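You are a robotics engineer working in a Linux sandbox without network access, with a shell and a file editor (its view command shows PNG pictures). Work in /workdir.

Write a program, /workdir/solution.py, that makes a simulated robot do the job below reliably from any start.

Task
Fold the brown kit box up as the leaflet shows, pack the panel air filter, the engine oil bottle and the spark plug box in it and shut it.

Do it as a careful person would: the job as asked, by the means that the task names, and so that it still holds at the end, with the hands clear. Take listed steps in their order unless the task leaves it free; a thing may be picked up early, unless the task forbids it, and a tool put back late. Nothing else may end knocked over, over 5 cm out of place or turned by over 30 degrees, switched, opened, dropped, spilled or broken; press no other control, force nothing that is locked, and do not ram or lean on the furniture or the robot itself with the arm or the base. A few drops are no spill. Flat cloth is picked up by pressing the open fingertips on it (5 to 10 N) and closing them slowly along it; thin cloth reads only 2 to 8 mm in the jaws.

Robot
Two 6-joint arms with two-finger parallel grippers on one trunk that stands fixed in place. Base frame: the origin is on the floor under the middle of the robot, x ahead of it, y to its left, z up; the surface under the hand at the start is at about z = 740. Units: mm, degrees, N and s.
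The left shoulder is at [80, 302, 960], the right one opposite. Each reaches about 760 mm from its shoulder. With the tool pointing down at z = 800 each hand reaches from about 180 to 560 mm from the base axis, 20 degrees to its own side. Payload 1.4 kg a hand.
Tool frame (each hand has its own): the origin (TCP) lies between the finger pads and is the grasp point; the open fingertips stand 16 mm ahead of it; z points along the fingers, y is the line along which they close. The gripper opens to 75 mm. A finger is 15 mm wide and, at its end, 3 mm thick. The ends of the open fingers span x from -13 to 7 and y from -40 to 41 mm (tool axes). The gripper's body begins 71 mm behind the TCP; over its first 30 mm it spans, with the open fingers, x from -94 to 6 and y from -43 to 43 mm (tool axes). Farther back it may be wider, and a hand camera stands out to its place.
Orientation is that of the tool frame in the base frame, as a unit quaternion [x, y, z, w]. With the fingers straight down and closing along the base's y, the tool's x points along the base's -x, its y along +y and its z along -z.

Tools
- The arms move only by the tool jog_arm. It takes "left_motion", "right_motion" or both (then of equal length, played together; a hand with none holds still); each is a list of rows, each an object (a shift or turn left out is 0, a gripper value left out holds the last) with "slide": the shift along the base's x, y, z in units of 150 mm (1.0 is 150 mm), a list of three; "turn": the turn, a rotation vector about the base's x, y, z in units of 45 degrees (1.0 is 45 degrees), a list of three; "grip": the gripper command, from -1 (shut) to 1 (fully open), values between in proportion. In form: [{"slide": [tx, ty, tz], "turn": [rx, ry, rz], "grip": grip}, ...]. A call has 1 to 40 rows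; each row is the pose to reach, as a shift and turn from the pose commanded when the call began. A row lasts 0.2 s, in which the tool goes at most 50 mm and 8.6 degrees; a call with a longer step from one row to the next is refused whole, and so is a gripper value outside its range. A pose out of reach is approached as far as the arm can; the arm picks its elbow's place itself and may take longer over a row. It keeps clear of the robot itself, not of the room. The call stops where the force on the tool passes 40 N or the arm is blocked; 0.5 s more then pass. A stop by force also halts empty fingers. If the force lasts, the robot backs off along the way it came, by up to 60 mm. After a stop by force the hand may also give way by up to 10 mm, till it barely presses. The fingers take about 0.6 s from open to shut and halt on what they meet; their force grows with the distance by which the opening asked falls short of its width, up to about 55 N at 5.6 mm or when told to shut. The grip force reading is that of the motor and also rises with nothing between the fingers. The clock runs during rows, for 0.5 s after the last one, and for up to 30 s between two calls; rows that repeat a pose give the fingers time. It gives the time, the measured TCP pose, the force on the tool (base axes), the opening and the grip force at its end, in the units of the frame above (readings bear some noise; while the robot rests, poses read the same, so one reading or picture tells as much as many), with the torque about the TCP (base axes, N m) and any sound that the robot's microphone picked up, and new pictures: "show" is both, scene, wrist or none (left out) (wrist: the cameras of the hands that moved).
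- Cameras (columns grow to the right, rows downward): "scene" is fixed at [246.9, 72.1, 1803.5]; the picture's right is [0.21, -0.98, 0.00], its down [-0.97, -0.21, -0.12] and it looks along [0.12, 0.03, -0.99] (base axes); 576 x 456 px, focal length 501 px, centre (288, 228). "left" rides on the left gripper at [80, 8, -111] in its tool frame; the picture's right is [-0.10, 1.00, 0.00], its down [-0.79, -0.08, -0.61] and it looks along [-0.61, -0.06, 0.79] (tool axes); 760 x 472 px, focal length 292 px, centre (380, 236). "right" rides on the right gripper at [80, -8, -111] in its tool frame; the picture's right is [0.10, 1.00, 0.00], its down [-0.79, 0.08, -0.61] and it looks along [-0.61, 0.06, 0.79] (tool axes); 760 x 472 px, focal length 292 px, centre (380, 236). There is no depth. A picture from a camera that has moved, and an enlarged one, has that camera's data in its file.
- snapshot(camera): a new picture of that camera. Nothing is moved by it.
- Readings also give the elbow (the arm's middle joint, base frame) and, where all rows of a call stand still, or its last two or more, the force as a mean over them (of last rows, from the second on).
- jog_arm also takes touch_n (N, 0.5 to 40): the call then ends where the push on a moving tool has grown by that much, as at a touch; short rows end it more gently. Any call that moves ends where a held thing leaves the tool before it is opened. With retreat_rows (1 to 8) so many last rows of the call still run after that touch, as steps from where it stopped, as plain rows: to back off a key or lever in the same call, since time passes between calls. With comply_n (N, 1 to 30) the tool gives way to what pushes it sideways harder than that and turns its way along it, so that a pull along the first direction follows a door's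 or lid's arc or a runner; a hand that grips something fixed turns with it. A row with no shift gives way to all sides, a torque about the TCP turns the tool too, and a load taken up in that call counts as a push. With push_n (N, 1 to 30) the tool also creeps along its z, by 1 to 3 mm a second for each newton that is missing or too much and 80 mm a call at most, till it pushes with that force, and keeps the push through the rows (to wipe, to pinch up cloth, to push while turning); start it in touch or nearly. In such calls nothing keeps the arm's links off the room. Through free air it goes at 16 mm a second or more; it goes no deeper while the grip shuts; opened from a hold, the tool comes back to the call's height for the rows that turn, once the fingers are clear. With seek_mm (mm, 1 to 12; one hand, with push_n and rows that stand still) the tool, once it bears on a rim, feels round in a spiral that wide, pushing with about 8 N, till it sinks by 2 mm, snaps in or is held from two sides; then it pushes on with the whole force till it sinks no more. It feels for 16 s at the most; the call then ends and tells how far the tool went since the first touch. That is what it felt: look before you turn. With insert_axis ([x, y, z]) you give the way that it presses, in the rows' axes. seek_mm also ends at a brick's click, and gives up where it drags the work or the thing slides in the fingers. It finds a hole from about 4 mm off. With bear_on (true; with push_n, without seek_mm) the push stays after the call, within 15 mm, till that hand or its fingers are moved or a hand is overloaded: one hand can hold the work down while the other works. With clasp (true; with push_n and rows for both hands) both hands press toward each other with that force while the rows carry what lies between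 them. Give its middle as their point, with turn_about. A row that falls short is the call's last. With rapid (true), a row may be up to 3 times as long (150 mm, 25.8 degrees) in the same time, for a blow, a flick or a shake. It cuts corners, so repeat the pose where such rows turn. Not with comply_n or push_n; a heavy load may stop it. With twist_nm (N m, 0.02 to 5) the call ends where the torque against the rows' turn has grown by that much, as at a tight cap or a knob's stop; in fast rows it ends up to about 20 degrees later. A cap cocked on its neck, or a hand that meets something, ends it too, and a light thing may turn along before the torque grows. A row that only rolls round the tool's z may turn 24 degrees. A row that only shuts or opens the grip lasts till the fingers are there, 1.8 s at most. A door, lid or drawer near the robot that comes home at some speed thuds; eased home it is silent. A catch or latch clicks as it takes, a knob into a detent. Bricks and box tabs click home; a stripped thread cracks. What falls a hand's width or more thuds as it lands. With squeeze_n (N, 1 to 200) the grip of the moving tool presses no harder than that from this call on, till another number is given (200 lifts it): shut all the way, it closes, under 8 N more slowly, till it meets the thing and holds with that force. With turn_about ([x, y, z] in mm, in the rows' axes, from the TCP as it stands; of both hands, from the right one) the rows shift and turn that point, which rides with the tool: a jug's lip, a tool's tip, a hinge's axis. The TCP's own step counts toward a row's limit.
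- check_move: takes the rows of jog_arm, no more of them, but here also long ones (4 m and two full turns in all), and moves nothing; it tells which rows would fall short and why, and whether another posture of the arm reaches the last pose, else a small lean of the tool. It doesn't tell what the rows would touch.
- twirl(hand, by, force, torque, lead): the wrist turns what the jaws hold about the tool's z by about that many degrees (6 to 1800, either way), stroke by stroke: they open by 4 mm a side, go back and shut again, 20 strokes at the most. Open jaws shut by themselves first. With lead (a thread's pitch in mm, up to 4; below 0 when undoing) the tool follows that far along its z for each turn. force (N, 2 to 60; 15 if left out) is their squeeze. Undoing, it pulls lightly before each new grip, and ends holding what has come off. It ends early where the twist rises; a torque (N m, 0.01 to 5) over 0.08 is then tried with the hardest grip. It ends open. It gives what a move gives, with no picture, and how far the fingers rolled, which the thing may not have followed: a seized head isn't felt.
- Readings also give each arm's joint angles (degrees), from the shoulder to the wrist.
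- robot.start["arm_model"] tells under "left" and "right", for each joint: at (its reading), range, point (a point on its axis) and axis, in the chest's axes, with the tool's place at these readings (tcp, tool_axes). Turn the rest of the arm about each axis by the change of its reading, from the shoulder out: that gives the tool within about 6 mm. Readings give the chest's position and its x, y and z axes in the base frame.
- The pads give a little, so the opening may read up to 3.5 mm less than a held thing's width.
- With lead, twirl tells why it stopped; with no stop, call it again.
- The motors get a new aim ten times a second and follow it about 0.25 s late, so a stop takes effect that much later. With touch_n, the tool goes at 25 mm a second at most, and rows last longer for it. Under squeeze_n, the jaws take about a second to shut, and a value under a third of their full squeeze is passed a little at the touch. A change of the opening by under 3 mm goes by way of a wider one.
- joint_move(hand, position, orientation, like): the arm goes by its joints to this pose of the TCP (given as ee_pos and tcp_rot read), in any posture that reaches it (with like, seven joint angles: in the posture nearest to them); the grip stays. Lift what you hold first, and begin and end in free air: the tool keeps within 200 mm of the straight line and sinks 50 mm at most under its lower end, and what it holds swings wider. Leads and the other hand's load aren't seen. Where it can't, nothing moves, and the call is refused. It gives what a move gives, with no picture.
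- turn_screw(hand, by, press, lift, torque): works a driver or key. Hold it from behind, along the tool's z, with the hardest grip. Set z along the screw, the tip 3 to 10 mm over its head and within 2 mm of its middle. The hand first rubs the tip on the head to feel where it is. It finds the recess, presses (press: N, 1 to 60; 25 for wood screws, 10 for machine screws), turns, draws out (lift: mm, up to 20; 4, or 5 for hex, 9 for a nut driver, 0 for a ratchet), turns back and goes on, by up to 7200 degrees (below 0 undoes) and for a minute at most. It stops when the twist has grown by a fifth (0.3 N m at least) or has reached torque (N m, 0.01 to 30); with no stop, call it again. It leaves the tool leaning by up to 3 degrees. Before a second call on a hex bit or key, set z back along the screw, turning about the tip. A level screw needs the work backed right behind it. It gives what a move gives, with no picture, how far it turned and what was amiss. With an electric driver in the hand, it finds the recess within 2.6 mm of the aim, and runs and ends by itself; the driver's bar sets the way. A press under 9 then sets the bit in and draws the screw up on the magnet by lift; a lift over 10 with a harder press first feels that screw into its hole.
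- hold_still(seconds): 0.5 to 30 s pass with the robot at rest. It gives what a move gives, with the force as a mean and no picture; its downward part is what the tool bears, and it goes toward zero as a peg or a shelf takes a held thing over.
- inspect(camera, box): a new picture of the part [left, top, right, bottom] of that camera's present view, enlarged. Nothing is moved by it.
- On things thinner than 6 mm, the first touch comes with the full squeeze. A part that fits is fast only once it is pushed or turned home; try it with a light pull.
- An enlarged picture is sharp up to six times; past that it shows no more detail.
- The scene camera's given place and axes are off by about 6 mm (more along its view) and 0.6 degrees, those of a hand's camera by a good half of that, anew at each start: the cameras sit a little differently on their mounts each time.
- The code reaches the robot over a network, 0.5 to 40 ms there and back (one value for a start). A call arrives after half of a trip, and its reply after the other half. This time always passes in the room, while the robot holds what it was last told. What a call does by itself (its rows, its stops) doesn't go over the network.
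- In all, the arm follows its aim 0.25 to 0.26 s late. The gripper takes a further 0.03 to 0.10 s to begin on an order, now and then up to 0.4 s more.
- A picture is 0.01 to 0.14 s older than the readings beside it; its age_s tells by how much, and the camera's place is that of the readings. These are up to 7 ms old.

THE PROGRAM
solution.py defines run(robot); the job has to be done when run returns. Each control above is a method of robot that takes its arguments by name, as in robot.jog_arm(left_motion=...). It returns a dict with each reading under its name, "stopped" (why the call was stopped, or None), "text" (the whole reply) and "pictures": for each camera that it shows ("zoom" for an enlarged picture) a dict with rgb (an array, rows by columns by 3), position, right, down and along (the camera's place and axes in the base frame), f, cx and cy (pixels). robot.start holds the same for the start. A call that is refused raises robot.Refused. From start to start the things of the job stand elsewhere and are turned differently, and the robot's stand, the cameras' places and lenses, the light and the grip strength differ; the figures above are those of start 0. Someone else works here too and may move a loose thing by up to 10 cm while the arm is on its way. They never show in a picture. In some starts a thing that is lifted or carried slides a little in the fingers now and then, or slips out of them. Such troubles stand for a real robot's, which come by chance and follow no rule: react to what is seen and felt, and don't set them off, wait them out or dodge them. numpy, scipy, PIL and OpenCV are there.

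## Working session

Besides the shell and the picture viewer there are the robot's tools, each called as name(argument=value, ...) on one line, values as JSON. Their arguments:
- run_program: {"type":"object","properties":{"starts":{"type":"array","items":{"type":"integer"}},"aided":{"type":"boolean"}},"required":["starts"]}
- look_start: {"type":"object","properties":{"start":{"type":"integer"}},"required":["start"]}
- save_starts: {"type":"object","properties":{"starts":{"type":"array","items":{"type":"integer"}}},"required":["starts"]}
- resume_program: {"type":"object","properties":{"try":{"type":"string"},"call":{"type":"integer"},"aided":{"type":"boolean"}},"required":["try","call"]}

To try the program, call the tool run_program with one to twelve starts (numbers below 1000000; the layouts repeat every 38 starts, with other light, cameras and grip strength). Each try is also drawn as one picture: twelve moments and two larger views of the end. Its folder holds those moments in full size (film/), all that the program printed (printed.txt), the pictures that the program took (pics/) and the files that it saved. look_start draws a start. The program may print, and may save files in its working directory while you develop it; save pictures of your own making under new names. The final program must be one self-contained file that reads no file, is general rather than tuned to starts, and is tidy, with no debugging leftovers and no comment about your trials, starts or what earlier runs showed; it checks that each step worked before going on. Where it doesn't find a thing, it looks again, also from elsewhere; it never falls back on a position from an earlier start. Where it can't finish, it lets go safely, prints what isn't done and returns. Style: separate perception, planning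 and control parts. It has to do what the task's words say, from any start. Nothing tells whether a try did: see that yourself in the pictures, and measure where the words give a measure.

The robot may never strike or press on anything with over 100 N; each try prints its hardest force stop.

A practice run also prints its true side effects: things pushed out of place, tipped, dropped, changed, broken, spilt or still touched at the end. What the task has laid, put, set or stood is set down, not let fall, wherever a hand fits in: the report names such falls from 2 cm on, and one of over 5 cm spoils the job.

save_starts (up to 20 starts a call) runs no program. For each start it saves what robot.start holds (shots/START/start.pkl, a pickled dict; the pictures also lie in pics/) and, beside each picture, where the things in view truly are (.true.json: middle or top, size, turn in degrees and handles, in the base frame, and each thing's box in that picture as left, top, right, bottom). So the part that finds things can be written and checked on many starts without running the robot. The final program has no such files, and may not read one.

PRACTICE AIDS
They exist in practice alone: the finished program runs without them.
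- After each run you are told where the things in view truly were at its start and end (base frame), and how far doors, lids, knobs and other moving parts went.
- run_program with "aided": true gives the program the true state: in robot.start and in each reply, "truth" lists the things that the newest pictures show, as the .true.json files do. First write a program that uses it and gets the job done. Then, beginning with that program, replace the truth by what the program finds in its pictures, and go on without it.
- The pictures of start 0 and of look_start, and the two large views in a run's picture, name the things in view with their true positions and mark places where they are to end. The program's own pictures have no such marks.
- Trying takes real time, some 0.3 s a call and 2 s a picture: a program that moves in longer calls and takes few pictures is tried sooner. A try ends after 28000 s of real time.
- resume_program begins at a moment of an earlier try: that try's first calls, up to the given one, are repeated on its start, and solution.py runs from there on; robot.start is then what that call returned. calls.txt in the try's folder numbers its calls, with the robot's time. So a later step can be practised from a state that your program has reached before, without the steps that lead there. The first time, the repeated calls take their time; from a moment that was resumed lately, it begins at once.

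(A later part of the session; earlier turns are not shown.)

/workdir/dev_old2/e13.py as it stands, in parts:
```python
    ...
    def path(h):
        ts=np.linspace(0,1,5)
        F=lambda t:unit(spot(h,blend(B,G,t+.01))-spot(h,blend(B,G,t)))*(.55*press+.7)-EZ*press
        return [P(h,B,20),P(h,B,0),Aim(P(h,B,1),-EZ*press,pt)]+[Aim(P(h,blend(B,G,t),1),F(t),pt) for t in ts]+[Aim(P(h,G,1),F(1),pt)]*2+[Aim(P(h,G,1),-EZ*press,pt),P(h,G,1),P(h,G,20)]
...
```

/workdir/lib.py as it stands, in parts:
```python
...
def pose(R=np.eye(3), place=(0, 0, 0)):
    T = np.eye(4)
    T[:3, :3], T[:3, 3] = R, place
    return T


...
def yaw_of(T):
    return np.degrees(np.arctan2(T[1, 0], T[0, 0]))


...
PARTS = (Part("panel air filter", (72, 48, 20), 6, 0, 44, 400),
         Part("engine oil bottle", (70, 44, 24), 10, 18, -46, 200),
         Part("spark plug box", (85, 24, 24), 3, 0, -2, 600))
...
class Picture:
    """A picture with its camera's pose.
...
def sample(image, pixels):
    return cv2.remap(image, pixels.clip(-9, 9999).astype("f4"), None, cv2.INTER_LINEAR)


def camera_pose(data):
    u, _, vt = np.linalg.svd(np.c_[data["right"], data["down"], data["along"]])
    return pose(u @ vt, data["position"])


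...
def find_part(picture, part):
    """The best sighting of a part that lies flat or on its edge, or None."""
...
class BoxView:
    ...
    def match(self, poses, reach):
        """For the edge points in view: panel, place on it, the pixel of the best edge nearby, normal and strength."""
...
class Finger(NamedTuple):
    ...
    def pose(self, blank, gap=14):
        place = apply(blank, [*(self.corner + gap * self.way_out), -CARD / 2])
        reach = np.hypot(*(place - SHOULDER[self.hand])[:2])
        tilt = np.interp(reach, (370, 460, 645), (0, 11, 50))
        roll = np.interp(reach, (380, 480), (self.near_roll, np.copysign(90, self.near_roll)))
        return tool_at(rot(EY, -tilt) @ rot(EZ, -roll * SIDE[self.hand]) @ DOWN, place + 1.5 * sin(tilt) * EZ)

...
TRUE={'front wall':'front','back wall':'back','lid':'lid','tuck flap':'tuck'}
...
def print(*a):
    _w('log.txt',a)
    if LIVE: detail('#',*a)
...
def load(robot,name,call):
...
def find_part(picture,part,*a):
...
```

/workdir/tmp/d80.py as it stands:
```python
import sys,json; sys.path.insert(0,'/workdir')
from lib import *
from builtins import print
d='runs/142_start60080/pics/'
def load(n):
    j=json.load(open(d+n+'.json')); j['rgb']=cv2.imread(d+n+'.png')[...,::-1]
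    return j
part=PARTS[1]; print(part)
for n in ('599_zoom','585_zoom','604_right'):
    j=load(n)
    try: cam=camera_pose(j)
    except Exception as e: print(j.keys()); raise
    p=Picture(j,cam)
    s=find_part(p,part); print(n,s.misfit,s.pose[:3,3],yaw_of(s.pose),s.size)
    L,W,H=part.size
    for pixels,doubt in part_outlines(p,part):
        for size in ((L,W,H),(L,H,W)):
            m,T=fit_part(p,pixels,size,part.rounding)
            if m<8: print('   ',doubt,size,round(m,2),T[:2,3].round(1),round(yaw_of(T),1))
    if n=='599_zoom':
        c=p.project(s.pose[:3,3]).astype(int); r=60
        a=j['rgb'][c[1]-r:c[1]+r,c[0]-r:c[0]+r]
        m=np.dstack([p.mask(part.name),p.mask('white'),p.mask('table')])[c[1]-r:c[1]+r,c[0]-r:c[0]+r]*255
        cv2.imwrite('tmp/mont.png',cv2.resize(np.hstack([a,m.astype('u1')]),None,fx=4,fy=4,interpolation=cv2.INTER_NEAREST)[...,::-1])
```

```bash
cd /workdir; cat tmp/percep.py | head -50; sed -i 's/m,T=fit_part(p,pixels,size,part.rounding)/m,T=fit_part(p,pixels,size,part.rounding,18 if doubt else 0)/' tmp/d80.py; python3 tmp/d80.py; cat > tmp/cmp.py <<'E'
# old against new bottle finding on pictures of recent runs
import sys,json,glob,importlib.util,os,random,time
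sys.path.insert(0,'/workdir'); sys.path.insert(0,'/workdir/tmp')
import lib as N, lib_old as O
from builtins import print
import cv2,numpy as np
files=[]
for d in sorted(glob.glob('runs/14[02]_start*')+glob.glob('runs/138_start*'))[int(sys.argv[1])::2]:
    calls=[l.split() for l in open(d+'/calls.txt')]
    z=[f for f in sorted(glob.glob(d+'/pics/*_zoom.json')) if 'true' not in f and json.load(open(f))['position'][2]>1250 and json.load(open(f))['f']<800]
    h=[f for f in sorted(glob.glob(d+'/pics/*_left.json')+glob.glob(d+'/pics/*_right.json')) if int(os.path.basename(f).split('_')[0])>62]
    random.seed(1); files+=random.sample(z,min(6,len(z)))+h[:8]
t=time.time();n=0;same=0
for f in files:
    j=json.load(open(f)); j['rgb']=cv2.imread(f[:-4]+'png')[...,::-1]
    r=[]
    for L in (O,N):
        s=L.find_part(L.Picture(j,L.camera_pose(j)),L.PARTS[1]); r.append(s)
    if r[0] is None and r[1] is None: continue
    n+=1
    fmt=lambda s: None if s is None else (round(s.misfit,1),s.pose[:2,3].round(0).tolist(),round(N.yaw_of(s.pose)%180),int(s.size[2]))
    if r[0] and r[1] and np.linalg.norm(r[0].pose[:2,3]-r[1].pose[:2,3])<3 and abs((N.yaw_of(r[0].pose)-N.yaw_of(r[1].pose)+90)%180-90)<3 and r[0].size[2]==r[1].size[2]: same+=1; continue
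    print(f[5:-5],fmt(r[0]),fmt(r[1]))
print(len(files),n,same,time.time()-t)
E
(timeout 170 python3 tmp/cmp.py 0 > tmp/c0.txt 2>&1 &); timeout 170 python3 tmp/cmp.py 1 > tmp/c1.txt 2>&1; sleep 3; cat tmp/c0.txt tmp/c1.txt
```

```text
import sys,glob,pickle,json; sys.path.insert(0,'/workdir')
from lib import *
import builtins; from multiprocessing import Pool
cv2.setNumThreads(1)
def one(d):
    st=pickle.load(open(d+'/start.pkl','rb')); out=[]; n=0
    for c in CAMERAS:
        data=st['pictures'][c]; P=Picture(data,camera_pose(data)); H,W=data['rgb'].shape[:2]
        T={t['name']:t for t in json.load(open(f'{d}/pics/000_{c}.true.json'))['things']}
        for p in PARTS:
            t=T.get(p.name)
            if not t or 'box' not in t: continue
            B=planar(*t['centre'][:2],t['yaw'],TABLE); s=np.array(t['size'])
            px=P.project(apply(B,np.array(list(itertools.product((-.5,.5),(-.5,.5),(0,1))))*s)); ext=np.ptp(px,axis=0); b=t['box']
            full=min((b[2]-b[0])/ext[0],(b[3]-b[1])/ext[1])>0.85 and min(b[0],b[1],W-b[2],H-b[3])>4
            r=find_part(P,p)
            if full:
                n+=1
                if not r: cv2.imwrite(f'tmp/miss/{d[6:]}{c[0]}{p.name[0]}.png',cv2.resize(cv2.getRectSubPix(data['rgb'],(int(max(ext))+16,)*2,((b[0]+b[2])/2,(b[1]+b[3])/2)),(96,96))[...,::-1])
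            if r:
                q=P.project(r.pose[:3,3]+10*EZ)
                if not(b[0]-8<q[0]<b[2]+8 and b[1]-8<q[1]<b[3]+8): out.append(f'{d[6:]}{c[0]} {p.name[:5]} WRONG {r.misfit:.1f} {r.pose[:2,3]}')
        for p in PARTS:
            if p.name not in T and (r:=find_part(P,p)): out.append(f'{d[6:]}{c[0]} {p.name[:5]} GHOST {r.misfit:.1f} {r.pose[:2,3]}')
    return n,out
R=Pool(2).map(one,sorted(glob.glob('shots/*')))
builtins.print(sum(r[0] for r in R),'; '.join(o for r in R for o in r[1]))
fs=sorted(glob.glob('tmp/miss/*.png')); M=np.zeros(((len(fs)+12)//13*96,13*96,3),'u1')
for i,f in enumerate(fs):
    a=cv2.imread(f); cv2.putText(a,f[9:-4],(1,10),0,0.38,(255,0,255)); M[i//13*96:i//13*96+96,i%13*96:i%13*96+96]=a
cv2.imwrite('tmp/v.png',M)
Part(name='engine oil bottle', size=(70, 44, 24), rounding=10, cap=18, slot=-46, patch=200)
599_zoom 2.7388377511015287 [ 562.7 -328.9  740. ] 1.2278039889249177 [88 44 24]
    0 (70, 44, 24) 4.85 [ 547.1 -325.3] 9.1
    0 (70, 24, 44) 4.12 [ 539.5 -320.5] 24.9
    0.7 (70, 44, 24) 2.04 [ 553.7 -329.1] 1.2
    0.7 (70, 24, 44) 3.64 [ 546.4 -326.3] 7.2
585_zoom 2.704558936140736 [ 562.8 -328.9  740. ] 0.6237633277300313 [88 44 24]
    0 (70, 44, 24) 4.92 [ 547.2 -325.2] 8.8
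    0 (70, 24, 44) 4.2 [ 539.5 -320.4] 24.3
    0.7 (70, 44, 24) 2.0 [ 553.8 -329. ] 0.6
    0.7 (70, 24, 44) 3.57 [ 546.5 -326.3] 6.9
604_right 3.4653881868335947 [ 570.8 -339.8  740. ] -4.646593164513828 [88 44 24]
    0 (70, 44, 24) 3.7 [ 559.3 -340.7] 170.9
    0 (70, 24, 44) 5.4 [ 549.8 -345.6] 157.3
    0.7 (70, 44, 24) 2.77 [ 561.8 -339.1] -4.6
    0.7 (70, 24, 44) 3.83 [ 554.  -342.4] -9.1
138_start50671/pics/473_zoom (np.float64(4.7), [415.0, -35.0], 1, 24) (np.float64(3.9), [421.0, -35.0], 2, 24)
138_start50671/pics/063_right (np.float64(4.2), [378.0, -285.0], 107, 24) (np.float64(1.9), [379.0, -285.0], 120, 24)
138_start50671/pics/070_right (np.float64(4.2), [378.0, -285.0], 106, 24) (np.float64(2.0), [379.0, -285.0], 119, 24)
138_start50671/pics/398_left None (np.float64(6.3), [700.0, -530.0], 178, 44)
138_start50866/pics/369_right None (np.float64(4.9), [590.0, -397.0], 48, 24)
138_start50944/pics/063_right (np.float64(3.5), [366.0, -387.0], 136, 24) (np.float64(2.4), [370.0, -391.0], 137, 24)
138_start50944/pics/072_right (np.float64(3.4), [364.0, -387.0], 136, 24) (np.float64(2.4), [369.0, -391.0], 136, 24)
138_start51061/pics/520_zoom (np.float64(4.5), [428.0, -56.0], 1, 24) (np.float64(3.7), [434.0, -56.0], 180, 24)
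140_start50164/pics/451_zoom None (np.float64(3.6), [425.0, -49.0], 3, 24)
140_start50164/pics/464_zoom None (np.float64(3.9), [426.0, -48.0], 1, 24)
140_start50164/pics/361_left None (np.float64(6.0), [780.0, -526.0], 152, 44)
140_start50359/pics/493_zoom (np.float64(5.1), [418.0, -29.0], 1, 24) (np.float64(3.6), [423.0, -29.0], 179, 24)
140_start50359/pics/492_zoom None (np.float64(4.1), [423.0, -29.0], 0, 24)
140_start50359/pics/517_zoom (np.float64(5.1), [418.0, -30.0], 1, 24) (np.float64(3.6), [423.0, -29.0], 180, 24)
140_start50359/pics/069_left (np.float64(3.0), [526.0, -276.0], 33, 24) (np.float64(2.3), [527.0, -280.0], 46, 24)
140_start50632/pics/063_right (np.float64(4.1), [411.0, -329.0], 126, 24) (np.float64(2.2), [415.0, -333.0], 127, 24)
140_start50632/pics/070_right (np.float64(4.0), [411.0, -329.0], 127, 24) (np.float64(2.4), [415.0, -334.0], 127, 24)
140_start50983/pics/154_zoom (np.float64(4.8), [347.0, -544.0], 161, 24) (np.float64(2.0), [352.0, -546.0], 161, 24)
140_start50983/pics/487_zoom (np.float64(5.2), [422.0, -45.0], 180, 24) (np.float64(4.7), [430.0, -43.0], 0, 44)
140_start50983/pics/486_zoom (np.float64(4.7), [422.0, -44.0], 180, 24) (np.float64(4.7), [430.0, -42.0], 179, 44)
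140_start50983/pics/067_zoom (np.float64(2.6), [317.0, -282.0], 34, 24) (np.float64(2.5), [317.0, -285.0], 40, 24)
140_start51256/pics/063_right (np.float64(5.7), [346.0, -399.0], 70, 44) (np.float64(2.2), [353.0, -409.0], 53, 24)
140_start51256/pics/070_right (np.float64(5.7), [346.0, -399.0], 70, 44) (np.float64(2.2), [353.0, -409.0], 53, 24)
140_start51334/pics/103_zoom (np.float64(4.8), [566.0, -333.0], 179, 24) (np.float64(1.9), [571.0, -333.0], 180, 24)
140_start51334/pics/469_zoom (np.float64(4.9), [413.0, -43.0], 180, 24) (np.float64(3.8), [419.0, -43.0], 1, 24)
140_start51334/pics/067_zoom (np.float64(2.7), [394.0, -350.0], 11, 44) (np.float64(1.7), [395.0, -361.0], 13, 24)
140_start51334/pics/132_zoom (np.float64(4.8), [566.0, -333.0], 179, 24) (np.float64(1.9), [571.0, -333.0], 180, 24)
140_start51334/pics/104_zoom (np.float64(4.6), [566.0, -333.0], 178, 24) (np.float64(1.9), [572.0, -334.0], 179, 24)
140_start51334/pics/108_left (np.float64(2.7), [557.0, -322.0], 8, 24) (np.float64(2.6), [558.0, -324.0], 16, 24)
142_start51100/pics/091_zoom (np.float64(4.1), [490.0, -365.0], 145, 24) (np.float64(2.2), [494.0, -369.0], 147, 24)
142_start51100/pics/421_zoom (np.float64(2.1), [565.0, -341.0], 3, 24) (np.float64(1.8), [566.0, -342.0], 0, 24)
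142_start51100/pics/067_zoom (np.float64(3.8), [490.0, -365.0], 147, 24) (np.float64(2.0), [494.0, -368.0], 148, 24)
142_start51100/pics/445_zoom (np.float64(3.1), [418.0, -47.0], 0, 44) (np.float64(2.8), [418.0, -52.0], 179, 24)
142_start51100/pics/398_zoom (np.float64(2.1), [565.0, -341.0], 4, 24) (np.float64(1.9), [566.0, -342.0], 0, 24)
142_start51100/pics/063_right (np.float64(3.6), [498.0, -349.0], 145, 24) (np.float64(1.9), [503.0, -351.0], 146, 24)
142_start51100/pics/070_right (np.float64(3.4), [499.0, -349.0], 145, 24) (np.float64(1.9), [504.0, -352.0], 146, 24)
142_start60041/pics/469_zoom (np.float64(4.3), [435.0, -36.0], 177, 44) (np.float64(3.1), [439.0, -44.0], 178, 24)
142_start60041/pics/069_left (np.float64(2.4), [456.0, -414.0], 164, 24) (np.float64(2.3), [459.0, -420.0], 165, 24)
142_start60119/pics/485_zoom (np.float64(5.0), [443.0, -35.0], 2, 24) (np.float64(4.0), [449.0, -35.0], 3, 24)
142_start60119/pics/508_zoom (np.float64(4.4), [445.0, -41.0], 6, 24) (np.float64(3.5), [450.0, -41.0], 5, 24)
142_start60119/pics/071_left None (np.float64(2.2), [485.0, -215.0], 177, 24)
142_start60119/pics/072_right (np.float64(3.6), [492.0, -234.0], 169, 24) (np.float64(1.9), [498.0, -234.0], 169, 24)
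142_start60275/pics/451_zoom (np.float64(4.6), [498.0, -502.0], 165, 24) (np.float64(2.1), [504.0, -504.0], 168, 24)
142_start60275/pics/480_zoom (np.float64(4.8), [437.0, -27.0], 1, 24) (np.float64(3.5), [442.0, -27.0], 1, 24)
142_start60275/pics/150_zoom (np.float64(4.6), [498.0, -502.0], 165, 24) (np.float64(2.1), [504.0, -504.0], 168, 24)
142_start60392/pics/086_zoom (np.float64(2.7), [586.0, -272.0], 0, 24) (np.float64(2.5), [588.0, -274.0], 176, 24)
142_start60392/pics/063_right (np.float64(4.2), [611.0, -304.0], 166, 24) (np.float64(3.1), [618.0, -303.0], 168, 24)
142_start60392/pics/070_right (np.float64(4.1), [611.0, -304.0], 167, 24) (np.float64(3.0), [618.0, -303.0], 168, 24)
142_start61367/pics/069_left (np.float64(3.1), [434.0, -290.0], 178, 24) (np.float64(1.5), [437.0, -295.0], 172, 24)
246 174 125 59.694777965545654
138_start50710/pics/520_zoom None (np.float64(3.3), [427.0, -34.0], 1, 24)
138_start50827/pics/063_right (np.float64(3.5), [587.0, -307.0], 57, 24) (np.float64(3.3), [582.0, -317.0], 56, 24)
138_start50827/pics/076_right (np.float64(3.7), [586.0, -307.0], 58, 24) (np.float64(3.0), [581.0, -318.0], 57, 24)
138_start50905/pics/113_zoom (np.float64(3.8), [566.0, -344.0], 9, 24) (np.float64(3.6), [556.0, -344.0], 8, 24)
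138_start51022/pics/063_right (np.float64(4.2), [443.0, -307.0], 74, 24) (np.float64(2.5), [449.0, -304.0], 66, 24)
138_start51022/pics/070_right (np.float64(4.1), [443.0, -307.0], 73, 24) (np.float64(2.4), [449.0, -304.0], 65, 24)
138_start51022/pics/074_left (np.float64(3.0), [546.0, -443.0], 60, 24) (np.float64(2.2), [546.0, -451.0], 63, 24)
138_start51139/pics/063_right None (np.float64(6.4), [262.0, -368.0], 107, 44)
138_start51217/pics/063_right (np.float64(3.7), [503.0, -238.0], 78, 24) (np.float64(2.2), [506.0, -239.0], 76, 24)
138_start51217/pics/076_left (np.float64(4.5), [468.0, -245.0], 70, 24) (np.float64(2.5), [470.0, -253.0], 73, 24)
138_start51217/pics/082_right (np.float64(3.4), [502.0, -238.0], 78, 24) (np.float64(2.5), [506.0, -239.0], 77, 24)
140_start50476/pics/091_zoom (np.float64(2.3), [385.0, -331.0], 38, 44) (np.float64(1.8), [390.0, -339.0], 38, 24)
140_start50476/pics/482_zoom (np.float64(4.0), [397.0, -526.0], 164, 24) (np.float64(1.9), [401.0, -528.0], 165, 24)
140_start50476/pics/119_zoom (np.float64(5.0), [400.0, -522.0], 152, 24) (np.float64(3.9), [404.0, -525.0], 155, 24)
140_start50476/pics/143_zoom (np.float64(4.0), [397.0, -526.0], 164, 24) (np.float64(1.9), [401.0, -528.0], 165, 24)
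140_start50476/pics/063_right (np.float64(3.9), [373.0, -331.0], 36, 24) (np.float64(3.2), [378.0, -327.0], 36, 24)
140_start50476/pics/070_right (np.float64(3.7), [373.0, -330.0], 36, 24) (np.float64(3.3), [379.0, -327.0], 36, 24)
140_start50788/pics/476_zoom (np.float64(2.7), [418.0, -36.0], 6, 44) (np.float64(2.5), [421.0, -43.0], 0, 24)
140_start50788/pics/097_right (np.float64(3.2), [611.0, -154.0], 165, 24) (np.float64(1.7), [613.0, -151.0], 170, 24)
140_start51100/pics/063_right (np.float64(3.9), [499.0, -349.0], 145, 24) (np.float64(1.9), [504.0, -351.0], 145, 24)
140_start51100/pics/075_left (np.float64(3.5), [495.0, -362.0], 156, 24) (np.float64(1.8), [494.0, -366.0], 154, 24)
140_start51100/pics/082_left (np.float64(4.0), [493.0, -381.0], 159, 24) (np.float64(2.5), [498.0, -387.0], 158, 24)
140_start51451/pics/063_right (np.float64(4.0), [424.0, -384.0], 41, 24) (np.float64(3.5), [431.0, -385.0], 33, 24)
140_start51451/pics/070_right (np.float64(3.9), [424.0, -384.0], 41, 24) (np.float64(3.6), [431.0, -385.0], 33, 24)
142_start60002/pics/112_zoom (np.float64(5.2), [571.0, -334.0], 23, 44) (np.float64(4.5), [573.0, -337.0], 10, 24)
142_start60002/pics/069_right (np.float64(3.7), [437.0, -229.0], 56, 24) (np.float64(1.9), [441.0, -224.0], 56, 24)
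142_start60080/pics/556_zoom (np.float64(5.8), [540.0, -321.0], 24, 44) (np.float64(2.8), [563.0, -329.0], 180, 24)
142_start60236/pics/496_zoom (np.float64(4.8), [413.0, -37.0], 1, 24) (np.float64(4.2), [419.0, -37.0], 1, 24)
142_start60236/pics/067_zoom (np.float64(2.8), [350.0, -413.0], 38, 24) (np.float64(2.0), [351.0, -416.0], 45, 24)
142_start60236/pics/518_zoom None (np.float64(4.6), [420.0, -40.0], 5, 24)
142_start60236/pics/092_zoom (np.float64(3.9), [381.0, -528.0], 163, 24) (np.float64(2.4), [386.0, -530.0], 163, 24)
142_start60236/pics/070_right (np.float64(4.1), [373.0, -428.0], 49, 24) (np.float64(3.3), [375.0, -430.0], 45, 24)
142_start60314/pics/067_zoom (np.float64(5.4), [374.0, -360.0], 51, 44) (np.float64(2.5), [383.0, -360.0], 72, 24)
142_start60314/pics/481_zoom (np.float64(5.2), [445.0, -50.0], 2, 24) (np.float64(3.2), [440.0, -50.0], 3, 24)
142_start60314/pics/069_left (np.float64(3.8), [402.0, -398.0], 90, 24) (np.float64(2.3), [416.0, -385.0], 59, 24)
228 152 117 63.325748920440674
```

```bash
cd /workdir; ls runs/140_start50359/pics | sed -n 60,75p; python3 - <<'E'
import json,re
for l in open('tmp/c0.txt').readlines()+open('tmp/c1.txt').readlines():
    m=re.match(r'(\d+)_start(\d+)/pics/(\d+)_(\w+) (.*)',l)
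    if not m or int(m[3])>110: continue
    lay=int(m[2])%38; t=None
    for c in ('scene','right','left'):
        for x in json.load(open(f'shots/{lay}/pics/000_{c}.true.json'))['things']:
            if x['name']=='engine oil bottle': t=x
    print(m[1],m[2],m[3],m[4],m[5].replace('np.float64',''),' TRUE',t and (t['centre'][:2],t['yaw']%180))
E
```

```text
088_zoom.png
089_zoom.json
089_zoom.png
090_zoom.json
090_zoom.png
091_zoom.json
091_zoom.png
092_zoom.json
092_zoom.png
102_zoom.json
102_zoom.png
103_zoom.json
103_zoom.png
104_zoom.json
104_zoom.png
105_zoom.json
138 50671 063 right ((4.2), [378.0, -285.0], 107, 24) ((1.9), [379.0, -285.0], 120, 24)  TRUE ([402.0, -300.0], 126.0)
138 50671 070 right ((4.2), [378.0, -285.0], 106, 24) ((2.0), [379.0, -285.0], 119, 24)  TRUE ([402.0, -300.0], 126.0)
138 50944 063 right ((3.5), [366.0, -387.0], 136, 24) ((2.4), [370.0, -391.0], 137, 24)  TRUE ([384.0, -390.0], 139.0)
138 50944 072 right ((3.4), [364.0, -387.0], 136, 24) ((2.4), [369.0, -391.0], 136, 24)  TRUE ([384.0, -390.0], 139.0)
140 50359 069 left ((3.0), [526.0, -276.0], 33, 24) ((2.3), [527.0, -280.0], 46, 24)  TRUE ([567.0, -331.0], 35.0)
140 50632 063 right ((4.1), [411.0, -329.0], 126, 24) ((2.2), [415.0, -333.0], 127, 24)  TRUE ([431.0, -340.0], 133.0)
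140 50632 070 right ((4.0), [411.0, -329.0], 127, 24) ((2.4), [415.0, -334.0], 127, 24)  TRUE ([431.0, -340.0], 133.0)
140 50983 067 zoom ((2.6), [317.0, -282.0], 34, 24) ((2.5), [317.0, -285.0], 40, 24)  TRUE ([327.0, -282.0], 38.0)
140 51256 063 right ((5.7), [346.0, -399.0], 70, 44) ((2.2), [353.0, -409.0], 53, 24)  TRUE ([374.0, -400.0], 48.0)
140 51256 070 right ((5.7), [346.0, -399.0], 70, 44) ((2.2), [353.0, -409.0], 53, 24)  TRUE ([374.0, -400.0], 48.0)
140 51334 103 zoom ((4.8), [566.0, -333.0], 179, 24) ((1.9), [571.0, -333.0], 180, 24)  TRUE ([409.0, -356.0], 11.0)
140 51334 067 zoom ((2.7), [394.0, -350.0], 11, 44) ((1.7), [395.0, -361.0], 13, 24)  TRUE ([409.0, -356.0], 11.0)
140 51334 104 zoom ((4.6), [566.0, -333.0], 178, 24) ((1.9), [572.0, -334.0], 179, 24)  TRUE ([409.0, -356.0], 11.0)
140 51334 108 left ((2.7), [557.0, -322.0], 8, 24) ((2.6), [558.0, -324.0], 16, 24)  TRUE ([409.0, -356.0], 11.0)
142 51100 091 zoom ((4.1), [490.0, -365.0], 145, 24) ((2.2), [494.0, -369.0], 147, 24)  TRUE ([499.0, -359.0], 148.0)
142 51100 067 zoom ((3.8), [490.0, -365.0], 147, 24) ((2.0), [494.0, -368.0], 148, 24)  TRUE ([499.0, -359.0], 148.0)
142 51100 063 right ((3.6), [498.0, -349.0], 145, 24) ((1.9), [503.0, -351.0], 146, 24)  TRUE ([499.0, -359.0], 148.0)
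142 51100 070 right ((3.4), [499.0, -349.0], 145, 24) ((1.9), [504.0, -352.0], 146, 24)  TRUE ([499.0, -359.0], 148.0)
142 60041 069 left ((2.4), [456.0, -414.0], 164, 24) ((2.3), [459.0, -420.0], 165, 24)  TRUE ([429.0, -459.0], 156.0)
142 60119 071 left None ((2.2), [485.0, -215.0], 177, 24)  TRUE ([490.0, -231.0], 171.0)
142 60119 072 right ((3.6), [492.0, -234.0], 169, 24) ((1.9), [498.0, -234.0], 169, 24)  TRUE ([490.0, -231.0], 171.0)
142 60392 086 zoom ((2.7), [586.0, -272.0], 0, 24) ((2.5), [588.0, -274.0], 176, 24)  TRUE ([597.0, -287.0], 176.0)
142 60392 063 right ((4.2), [611.0, -304.0], 166, 24) ((3.1), [618.0, -303.0], 168, 24)  TRUE ([597.0, -287.0], 176.0)
142 60392 070 right ((4.1), [611.0, -304.0], 167, 24) ((3.0), [618.0, -303.0], 168, 24)  TRUE ([597.0, -287.0], 176.0)
142 61367 069 left ((3.1), [434.0, -290.0], 178, 24) ((1.5), [437.0, -295.0], 172, 24)  TRUE ([464.0, -325.0], 167.0)
138 50827 063 right ((3.5), [587.0, -307.0], 57, 24) ((3.3), [582.0, -317.0], 56, 24)  TRUE ([602.0, -311.0], 59.0)
138 50827 076 right ((3.7), [586.0, -307.0], 58, 24) ((3.0), [581.0, -318.0], 57, 24)  TRUE ([602.0, -311.0], 59.0)
138 51022 063 right ((4.2), [443.0, -307.0], 74, 24) ((2.5), [449.0, -304.0], 66, 24)  TRUE ([455.0, -308.0], 67.0)
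138 51022 070 right ((4.1), [443.0, -307.0], 73, 24) ((2.4), [449.0, -304.0], 65, 24)  TRUE ([455.0, -308.0], 67.0)
138 51022 074 left ((3.0), [546.0, -443.0], 60, 24) ((2.2), [546.0, -451.0], 63, 24)  TRUE ([455.0, -308.0], 67.0)
138 51139 063 right None ((6.4), [262.0, -368.0], 107, 44)  TRUE ([259.0, -371.0], 111.0)
138 51217 063 right ((3.7), [503.0, -238.0], 78, 24) ((2.2), [506.0, -239.0], 76, 24)  TRUE ([481.0, -242.0], 72.0)
138 51217 076 left ((4.5), [468.0, -245.0], 70, 24) ((2.5), [470.0, -253.0], 73, 24)  TRUE ([481.0, -242.0], 72.0)
138 51217 082 right ((3.4), [502.0, -238.0], 78, 24) ((2.5), [506.0, -239.0], 77, 24)  TRUE ([481.0, -242.0], 72.0)
140 50476 091 zoom ((2.3), [385.0, -331.0], 38, 44) ((1.8), [390.0, -339.0], 38, 24)  TRUE ([401.0, -337.0], 36.0)
140 50476 063 right ((3.9), [373.0, -331.0], 36, 24) ((3.2), [378.0, -327.0], 36, 24)  TRUE ([401.0, -337.0], 36.0)
140 50476 070 right ((3.7), [373.0, -330.0], 36, 24) ((3.3), [379.0, -327.0], 36, 24)  TRUE ([401.0, -337.0], 36.0)
140 50788 097 right ((3.2), [611.0, -154.0], 165, 24) ((1.7), [613.0, -151.0], 170, 24)  TRUE ([614.0, -149.0], 169.0)
140 51100 063 right ((3.9), [499.0, -349.0], 145, 24) ((1.9), [504.0, -351.0], 145, 24)  TRUE ([499.0, -359.0], 148.0)
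140 51100 075 left ((3.5), [495.0, -362.0], 156, 24) ((1.8), [494.0, -366.0], 154, 24)  TRUE ([499.0, -359.0], 148.0)
140 51100 082 left ((4.0), [493.0, -381.0], 159, 24) ((2.5), [498.0, -387.0], 158, 24)  TRUE ([499.0, -359.0], 148.0)
140 51451 063 right ((4.0), [424.0, -384.0], 41, 24) ((3.5), [431.0, -385.0], 33, 24)  TRUE ([424.0, -390.0], 33.0)
140 51451 070 right ((3.9), [424.0, -384.0], 41, 24) ((3.6), [431.0, -385.0], 33, 24)  TRUE ([424.0, -390.0], 33.0)
142 60002 069 right ((3.7), [437.0, -229.0], 56, 24) ((1.9), [441.0, -224.0], 56, 24)  TRUE ([460.0, -225.0], 54.0)
142 60236 067 zoom ((2.8), [350.0, -413.0], 38, 24) ((2.0), [351.0, -416.0], 45, 24)  TRUE ([361.0, -422.0], 43.0)
142 60236 092 zoom ((3.9), [381.0, -528.0], 163, 24) ((2.4), [386.0, -530.0], 163, 24)  TRUE ([361.0, -422.0], 43.0)
142 60236 070 right ((4.1), [373.0, -428.0], 49, 24) ((3.3), [375.0, -430.0], 45, 24)  TRUE ([361.0, -422.0], 43.0)
142 60314 067 zoom ((5.4), [374.0, -360.0], 51, 44) ((2.5), [383.0, -360.0], 72, 24)  TRUE ([386.0, -354.0], 75.0)
142 60314 069 left ((3.8), [402.0, -398.0], 90, 24) ((2.3), [416.0, -385.0], 59, 24)  TRUE ([386.0, -354.0], 75.0)
```

```bash
cd /workdir; ./mk final; cp -r src src_143; awk 'length>120' solution.py; grep -n -i "truth\|harness\|trial" solution.py; python3 -m pyflakes solution.py 2>/dev/null | head; python3 -c "import solution"; wc -l solution.py; diff solution.py tmp/solution_142.py
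```

```text
2146 solution.py
523,524c523,524
< def fit_part(picture, pixels, size, rounding, cap):
<     """Lays a rounded block with a cap on the table so that its outline fits these pixels. Gives misfit and pose."""
---
> def fit_part(picture, pixels, size, rounding):
>     """Lays a rounded block on the table so that its outline fits these pixels. Gives the misfit and its pose."""
526,527c526
<     corners = list(itertools.product((-1, 1), repeat=3)) * (np.divide(size, 2) - rounding)
<     corners = np.vstack([corners, (size[0] / 2 + cap - rounding) * EX]) + size[2] / 2 * EZ
---
>     corners = list(itertools.product((-1, 1), repeat=3)) * (np.divide(size, 2) - rounding) + size[2] / 2 * EZ
537c536
<     fits = [least_squares(misfit, [*centre, yaw + turn], method="lm") for turn in range(0, 360 if cap else 180, 90)]
---
>     fits = [least_squares(misfit, [*centre, yaw + turn], method="lm") for turn in (0, 90)]
554c553
<     """The hulls of the largest patches of a part's colour: as they are, and with the white that adjoins them."""
---
>     """The hulls of the largest patches of a part's colour: as they are, and with the glare that adjoins them."""
566c565
<     found, ways_to_lie = [], (((length, width, height), 0), ((length, height, width), 1.5))
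---
>     found = []
568,569c567,568
<         for (size, rarity), cap in itertools.product(ways_to_lie, {0, part.cap if doubt else 0}):
<             misfit, T = fit_part(picture, pixels, size, part.rounding, cap)
---
>         for size, rarity in (((length, width, height), 0), ((length, height, width), 1.5)):
>             misfit, T = fit_part(picture, pixels, size, part.rounding)
1316,1319c1315
<         """Notes where a part lies outside the box. Tells whether the pictures show that.
< 
<         A poor sighting near the place last noted only confirms that place.
<         """
---
>         """Notes where a part lies outside the box. Tells whether the pictures show that."""
1322,1324c1318,1319
<         noted = self.parts.get(part)
<         if noted and any(apart(seen.pose, noted.pose)[0] < 15 + 5 * seen.misfit for seen in sightings):
<             sightings.append(noted._replace(misfit=3))
---
>         if part in self.parts and any(apart(seen.pose, self.parts[part].pose)[0] < 15 for seen in sightings):
>             sightings.append(self.parts[part]._replace(misfit=3))
```

run_program(starts=[60080,60158,60197,60353,60470,60626,60782,60977,61055,61094,61250,61289])

```text
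start 60080: the program ran to its end; ended at 719 s after 521 calls; force stops 0; side effects: none; picture: runs/143_start60080/film.png
truly, at the start (base frame, mm): brown kit box middle [366.0, 91.0, 741.0], turned 28.0 degrees; panel air filter middle [530.0, 383.0, 750.0], turned -56.0 degrees; brown kit box inside top [364.0, 95.0, 743.0], turned 28.0 degrees; engine oil bottle middle [328.0, -378.0, 752.0], turned -23.0 degrees; spark plug box middle [439.0, 325.0, 752.0], turned 126.0 degrees; brown kit box left front ear middle [305.0, -40.0, 741.0], turned to -0.0 degrees (shut 90.0, open 0.0); brown kit box left wall top middle [230.0, 17.0, 741.0], turned to -0.0 degrees (shut 90.0, open 0.0); brown kit box left outer wall middle [258.0, 33.0, 741.0], turned to -0.0 degrees (shut 90.0, open 0.0); brown kit box left inner wall middle [202.0, 2.0, 741.0], turned to -0.0 degrees (shut 90.0, open 0.0); brown kit box front wall middle [408.0, 14.0, 741.0], turned to 0.0 degrees (shut 90.0, open 0.0); brown kit box left back ear middle [222.0, 112.0, 741.0], turned to 0.0 degrees (shut 90.0, open 0.0); brown kit box back wall middle [324.0, 169.0, 741.0], turned to -0.0 degrees (shut 90.0, open 0.0); brown kit box tuck flap middle [243.0, 317.0, 741.0], turned to -0.0 degrees (shut 90.0, open 0.0); brown kit box left lid wing middle [191.0, 196.0, 741.0], turned to 0.0 degrees (shut 90.0, open 0.0); brown kit box right front ear middle [509.0, 70.0, 741.0], turned to -0.0 degrees (shut 90.0, open 0.0); brown kit box right outer wall middle [473.0, 149.0, 741.0], turned to -0.0 degrees (shut 90.0, open 0.0)
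truly, at the end (base frame, mm): brown kit box middle [431.0, -4.0, 741.0], turned -89.0 degrees; engine oil bottle middle [435.0, -54.0, 755.0], turned 3.0 degrees; spark plug box middle [434.0, -4.0, 755.0], turned -179.0 degrees; brown kit box right front ear middle [397.0, -95.0, 771.0], turned to 89.5 degrees (shut 90.0, open 0.0); brown kit box right wall top middle [433.0, -94.0, 799.0], turned to 92.7 degrees (shut 90.0, open 0.0); brown kit box left wall top middle [428.0, 86.0, 799.0], turned to 93.6 degrees (shut 90.0, open 0.0); brown kit box left front ear middle [393.0, 85.0, 771.0], turned to 89.5 degrees (shut 90.0, open 0.0); brown kit box right outer wall middle [433.0, -97.0, 771.0], turned to 89.5 degrees (shut 90.0, open 0.0); brown kit box left outer wall middle [428.0, 90.0, 771.0], turned to 89.5 degrees (shut 90.0, open 0.0); brown kit box right inner wall middle [433.0, -90.0, 771.0], turned to 86.6 degrees (shut 90.0, open 0.0); brown kit box right lid wing middle [435.0, -86.0, 776.0], turned to 88.9 degrees (shut 90.0, open 0.0); brown kit box left inner wall middle [428.0, 82.0, 771.0], turned to 85.7 degrees (shut 90.0, open 0.0); brown kit box left lid wing middle [431.0, 79.0, 776.0], turned to 88.9 degrees (shut 90.0, open 0.0)
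truly, parts that move: brown kit box left front ear turns from 90 (shut) to 0 (open) degrees: -0 at the start, -19.7 to 172 on the way, 89.5 at the end; brown kit box left wall top turns from 90 (shut) to 0 (open) degrees: -0 at the start, -0 to 97.1 on the way, 93.6 at the end; brown kit box left outer wall turns from 90 (shut) to 0 (open) degrees: -0 at the start, -0 to 90.8 on the way, 89.5 at the end; brown kit box left inner wall turns from 90 (shut) to 0 (open) degrees: -0 at the start, -0 to 107.2 on the way, 85.7 at the end; brown kit box front wall turns from 90 (shut) to 0 (open) degrees: 0 at the start, 0 to 143.4 on the way, 84.9 at the end; brown kit box left back ear turns from 90 (shut) to 0 (open) degrees: 0 at the start, -5.8 to 172 on the way, 89.5 at the end; brown kit box back wall turns from 90 (shut) to 0 (open) degrees: -0 at the start, -0 to 139.8 on the way, 88.7 at the end; brown kit box tuck flap turns from 90 (shut) to 0 (open) degrees: -0 at the start, -1.3 to 107.1 on the way, 85.5 at the end
The box is folded, packed and shut.

start 60158: the program ran to its end; ended at 671 s after 476 calls; force stops 0; side effects: none; picture: runs/143_start60158/film.png
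truly, at the start (base frame, mm): brown kit box middle [531.0, -28.0, 741.0], turned 101.0 degrees; panel air filter middle [554.0, 335.0, 750.0], turned -80.0 degrees; brown kit box inside top [527.0, -29.0, 743.0], turned 101.0 degrees; engine oil bottle middle [545.0, -376.0, 752.0], turned -52.0 degrees; spark plug box middle [684.0, 139.0, 752.0], turned 87.0 degrees; brown kit box tuck flap middle [279.0, -77.0, 741.0], turned to -0.0 degrees (shut 90.0, open 0.0); brown kit box left lid wing middle [378.0, -163.0, 741.0], turned to 0.0 degrees (shut 90.0, open 0.0); brown kit box lid middle [360.0, -61.0, 741.0], turned to -0.0 degrees (shut 90.0, open 0.0); brown kit box left back ear middle [468.0, -158.0, 741.0], turned to 0.0 degrees (shut 90.0, open 0.0); brown kit box back wall middle [445.0, -45.0, 741.0], turned to -0.0 degrees (shut 90.0, open 0.0); brown kit box right lid wing middle [339.0, 40.0, 741.0], turned to 0.0 degrees (shut 90.0, open 0.0); brown kit box right back ear middle [424.0, 70.0, 741.0], turned to 0.0 degrees (shut 90.0, open 0.0); brown kit box left outer wall middle [554.0, -148.0, 741.0], turned to -0.0 degrees (shut 90.0, open 0.0); brown kit box left wall top middle [561.0, -180.0, 741.0], turned to 0.0 degrees (shut 90.0, open 0.0); brown kit box left inner wall middle [567.0, -211.0, 741.0], turned to 0.0 degrees (shut 90.0, open 0.0); brown kit box right outer wall middle [508.0, 92.0, 741.0], turned to -0.0 degrees (shut 90.0, open 0.0)
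truly, at the end (base frame, mm): brown kit box middle [429.0, -7.0, 741.0], turned -88.0 degrees; engine oil bottle middle [434.0, -57.0, 755.0], turned 7.0 degrees; spark plug box middle [430.0, -8.0, 755.0], turned -178.0 degrees; brown kit box right front ear middle [398.0, -99.0, 772.0], turned to 89.5 degrees (shut 90.0, open 0.0); brown kit box left wall top middle [426.0, 83.0, 800.0], turned to 88.4 degrees (shut 90.0, open 0.0); brown kit box right wall top middle [433.0, -98.0, 799.0], turned to 92.7 degrees (shut 90.0, open 0.0); brown kit box left front ear middle [390.0, 81.0, 772.0], turned to 89.5 degrees (shut 90.0, open 0.0); brown kit box left outer wall middle [425.0, 86.0, 771.0], turned to 89.5 degrees (shut 90.0, open 0.0); brown kit box right outer wall middle [433.0, -101.0, 771.0], turned to 89.5 degrees (shut 90.0, open 0.0); brown kit box left inner wall middle [426.0, 79.0, 771.0], turned to 90.9 degrees (shut 90.0, open 0.0); brown kit box right inner wall middle [433.0, -94.0, 771.0], turned to 86.6 degrees (shut 90.0, open 0.0); brown kit box right lid wing middle [437.0, -90.0, 776.0], turned to 88.9 degrees (shut 90.0, open 0.0); brown kit box left lid wing middle [430.0, 75.0, 776.0], turned to 88.9 degrees (shut 90.0, open 0.0); brown kit box left back ear middle [460.0, 84.0, 770.0], turned to 89.5 degrees (shut 90.0, open 0.0); brown kit box front wall middle [368.0, -10.0, 770.0], turned to 84.7 degrees (shut 90.0, open 0.0)
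truly, parts that move: brown kit box tuck flap turns from 90 (shut) to 0 (open) degrees: -0 at the start, -1.2 to 105.5 on the way, 83.8 at the end; brown kit box left lid wing turns from 90 (shut) to 0 (open) degrees: 0 at the start, -0.4 to 89.3 on the way, 88.9 at the end; brown kit box lid turns from 90 (shut) to 0 (open) degrees: -0 at the start, -26.9 to 95.2 on the way, 95.1 at the end; brown kit box left back ear turns from 90 (shut) to 0 (open) degrees: 0 at the start, -4.3 to 172 on the way, 89.5 at the end; brown kit box back wall turns from 90 (shut) to 0 (open) degrees: -0 at the start, -0 to 138.6 on the way, 87.2 at the end; brown kit box right lid wing turns from 90 (shut) to 0 (open) degrees: 0 at the start, 0 to 96.8 on the way, 88.9 at the end; brown kit box right back ear turns from 90 (shut) to 0 (open) degrees: 0 at the start, -6.7 to 170.3 on the way, 89.5 at the end; brown kit box left outer wall turns from 90 (shut) to 0 (open) degrees: -0 at the start, -0 to 90.8 on the way, 89.5 at the end
The box is folded, packed and shut.

start 60197: the program ran to its end; ended at 721 s after 517 calls; force stops 2, the hardest at 44 N; side effects: none; picture: runs/143_start60197/film.png
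truly, at the start (base frame, mm): brown kit box middle [447.0, 116.0, 741.0], turned -91.0 degrees; panel air filter middle [707.0, 382.0, 750.0], turned 102.0 degrees; brown kit box inside top [451.0, 116.0, 743.0], turned -91.0 degrees; engine oil bottle middle [606.0, -219.0, 752.0], turned -38.0 degrees; spark plug box middle [587.0, 332.0, 752.0], turned -159.0 degrees; brown kit box right front ear middle [357.0, 2.0, 741.0], turned to -0.0 degrees (shut 90.0, open 0.0); brown kit box right inner wall middle [442.0, -70.0, 741.0], turned to 0.0 degrees (shut 90.0, open 0.0); brown kit box right wall top middle [443.0, -38.0, 741.0], turned to 0.0 degrees (shut 90.0, open 0.0); brown kit box right outer wall middle [444.0, -6.0, 741.0], turned to -0.0 degrees (shut 90.0, open 0.0); brown kit box front wall middle [359.0, 118.0, 741.0], turned to -0.0 degrees (shut 90.0, open 0.0); brown kit box right back ear middle [531.0, -2.0, 741.0], turned to 0.0 degrees (shut 90.0, open 0.0); brown kit box left inner wall middle [451.0, 303.0, 741.0], turned to 0.0 degrees (shut 90.0, open 0.0); brown kit box left front ear middle [363.0, 234.0, 741.0], turned to -0.0 degrees (shut 90.0, open 0.0); brown kit box back wall middle [535.0, 114.0, 741.0], turned to -0.0 degrees (shut 90.0, open 0.0); brown kit box left wall top middle [450.0, 271.0, 741.0], turned to 0.0 degrees (shut 90.0, open 0.0); brown kit box left outer wall middle [449.0, 239.0, 741.0], turned to -0.0 degrees (shut 90.0, open 0.0)
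truly, at the end (base frame, mm): brown kit box middle [435.0, -4.0, 741.0], turned -88.0 degrees; engine oil bottle middle [440.0, -54.0, 755.0], turned 5.0 degrees; spark plug box middle [434.0, -6.0, 755.0], turned -179.0 degrees; brown kit box right front ear middle [402.0, -95.0, 771.0], turned to 89.5 degrees (shut 90.0, open 0.0); brown kit box left wall top middle [432.0, 86.0, 799.0], turned to 93.4 degrees (shut 90.0, open 0.0); brown kit box right wall top middle [438.0, -95.0, 799.0], turned to 92.5 degrees (shut 90.0, open 0.0); brown kit box left front ear middle [397.0, 85.0, 771.0], turned to 89.5 degrees (shut 90.0, open 0.0); brown kit box left outer wall middle [432.0, 89.0, 771.0], turned to 89.5 degrees (shut 90.0, open 0.0); brown kit box right outer wall middle [438.0, -98.0, 771.0], turned to 89.5 degrees (shut 90.0, open 0.0); brown kit box left inner wall middle [433.0, 82.0, 771.0], turned to 85.9 degrees (shut 90.0, open 0.0); brown kit box right inner wall middle [437.0, -91.0, 771.0], turned to 86.8 degrees (shut 90.0, open 0.0); brown kit box left lid wing middle [436.0, 78.0, 776.0], turned to 88.9 degrees (shut 90.0, open 0.0); brown kit box right lid wing middle [440.0, -87.0, 776.0], turned to 88.9 degrees (shut 90.0, open 0.0)
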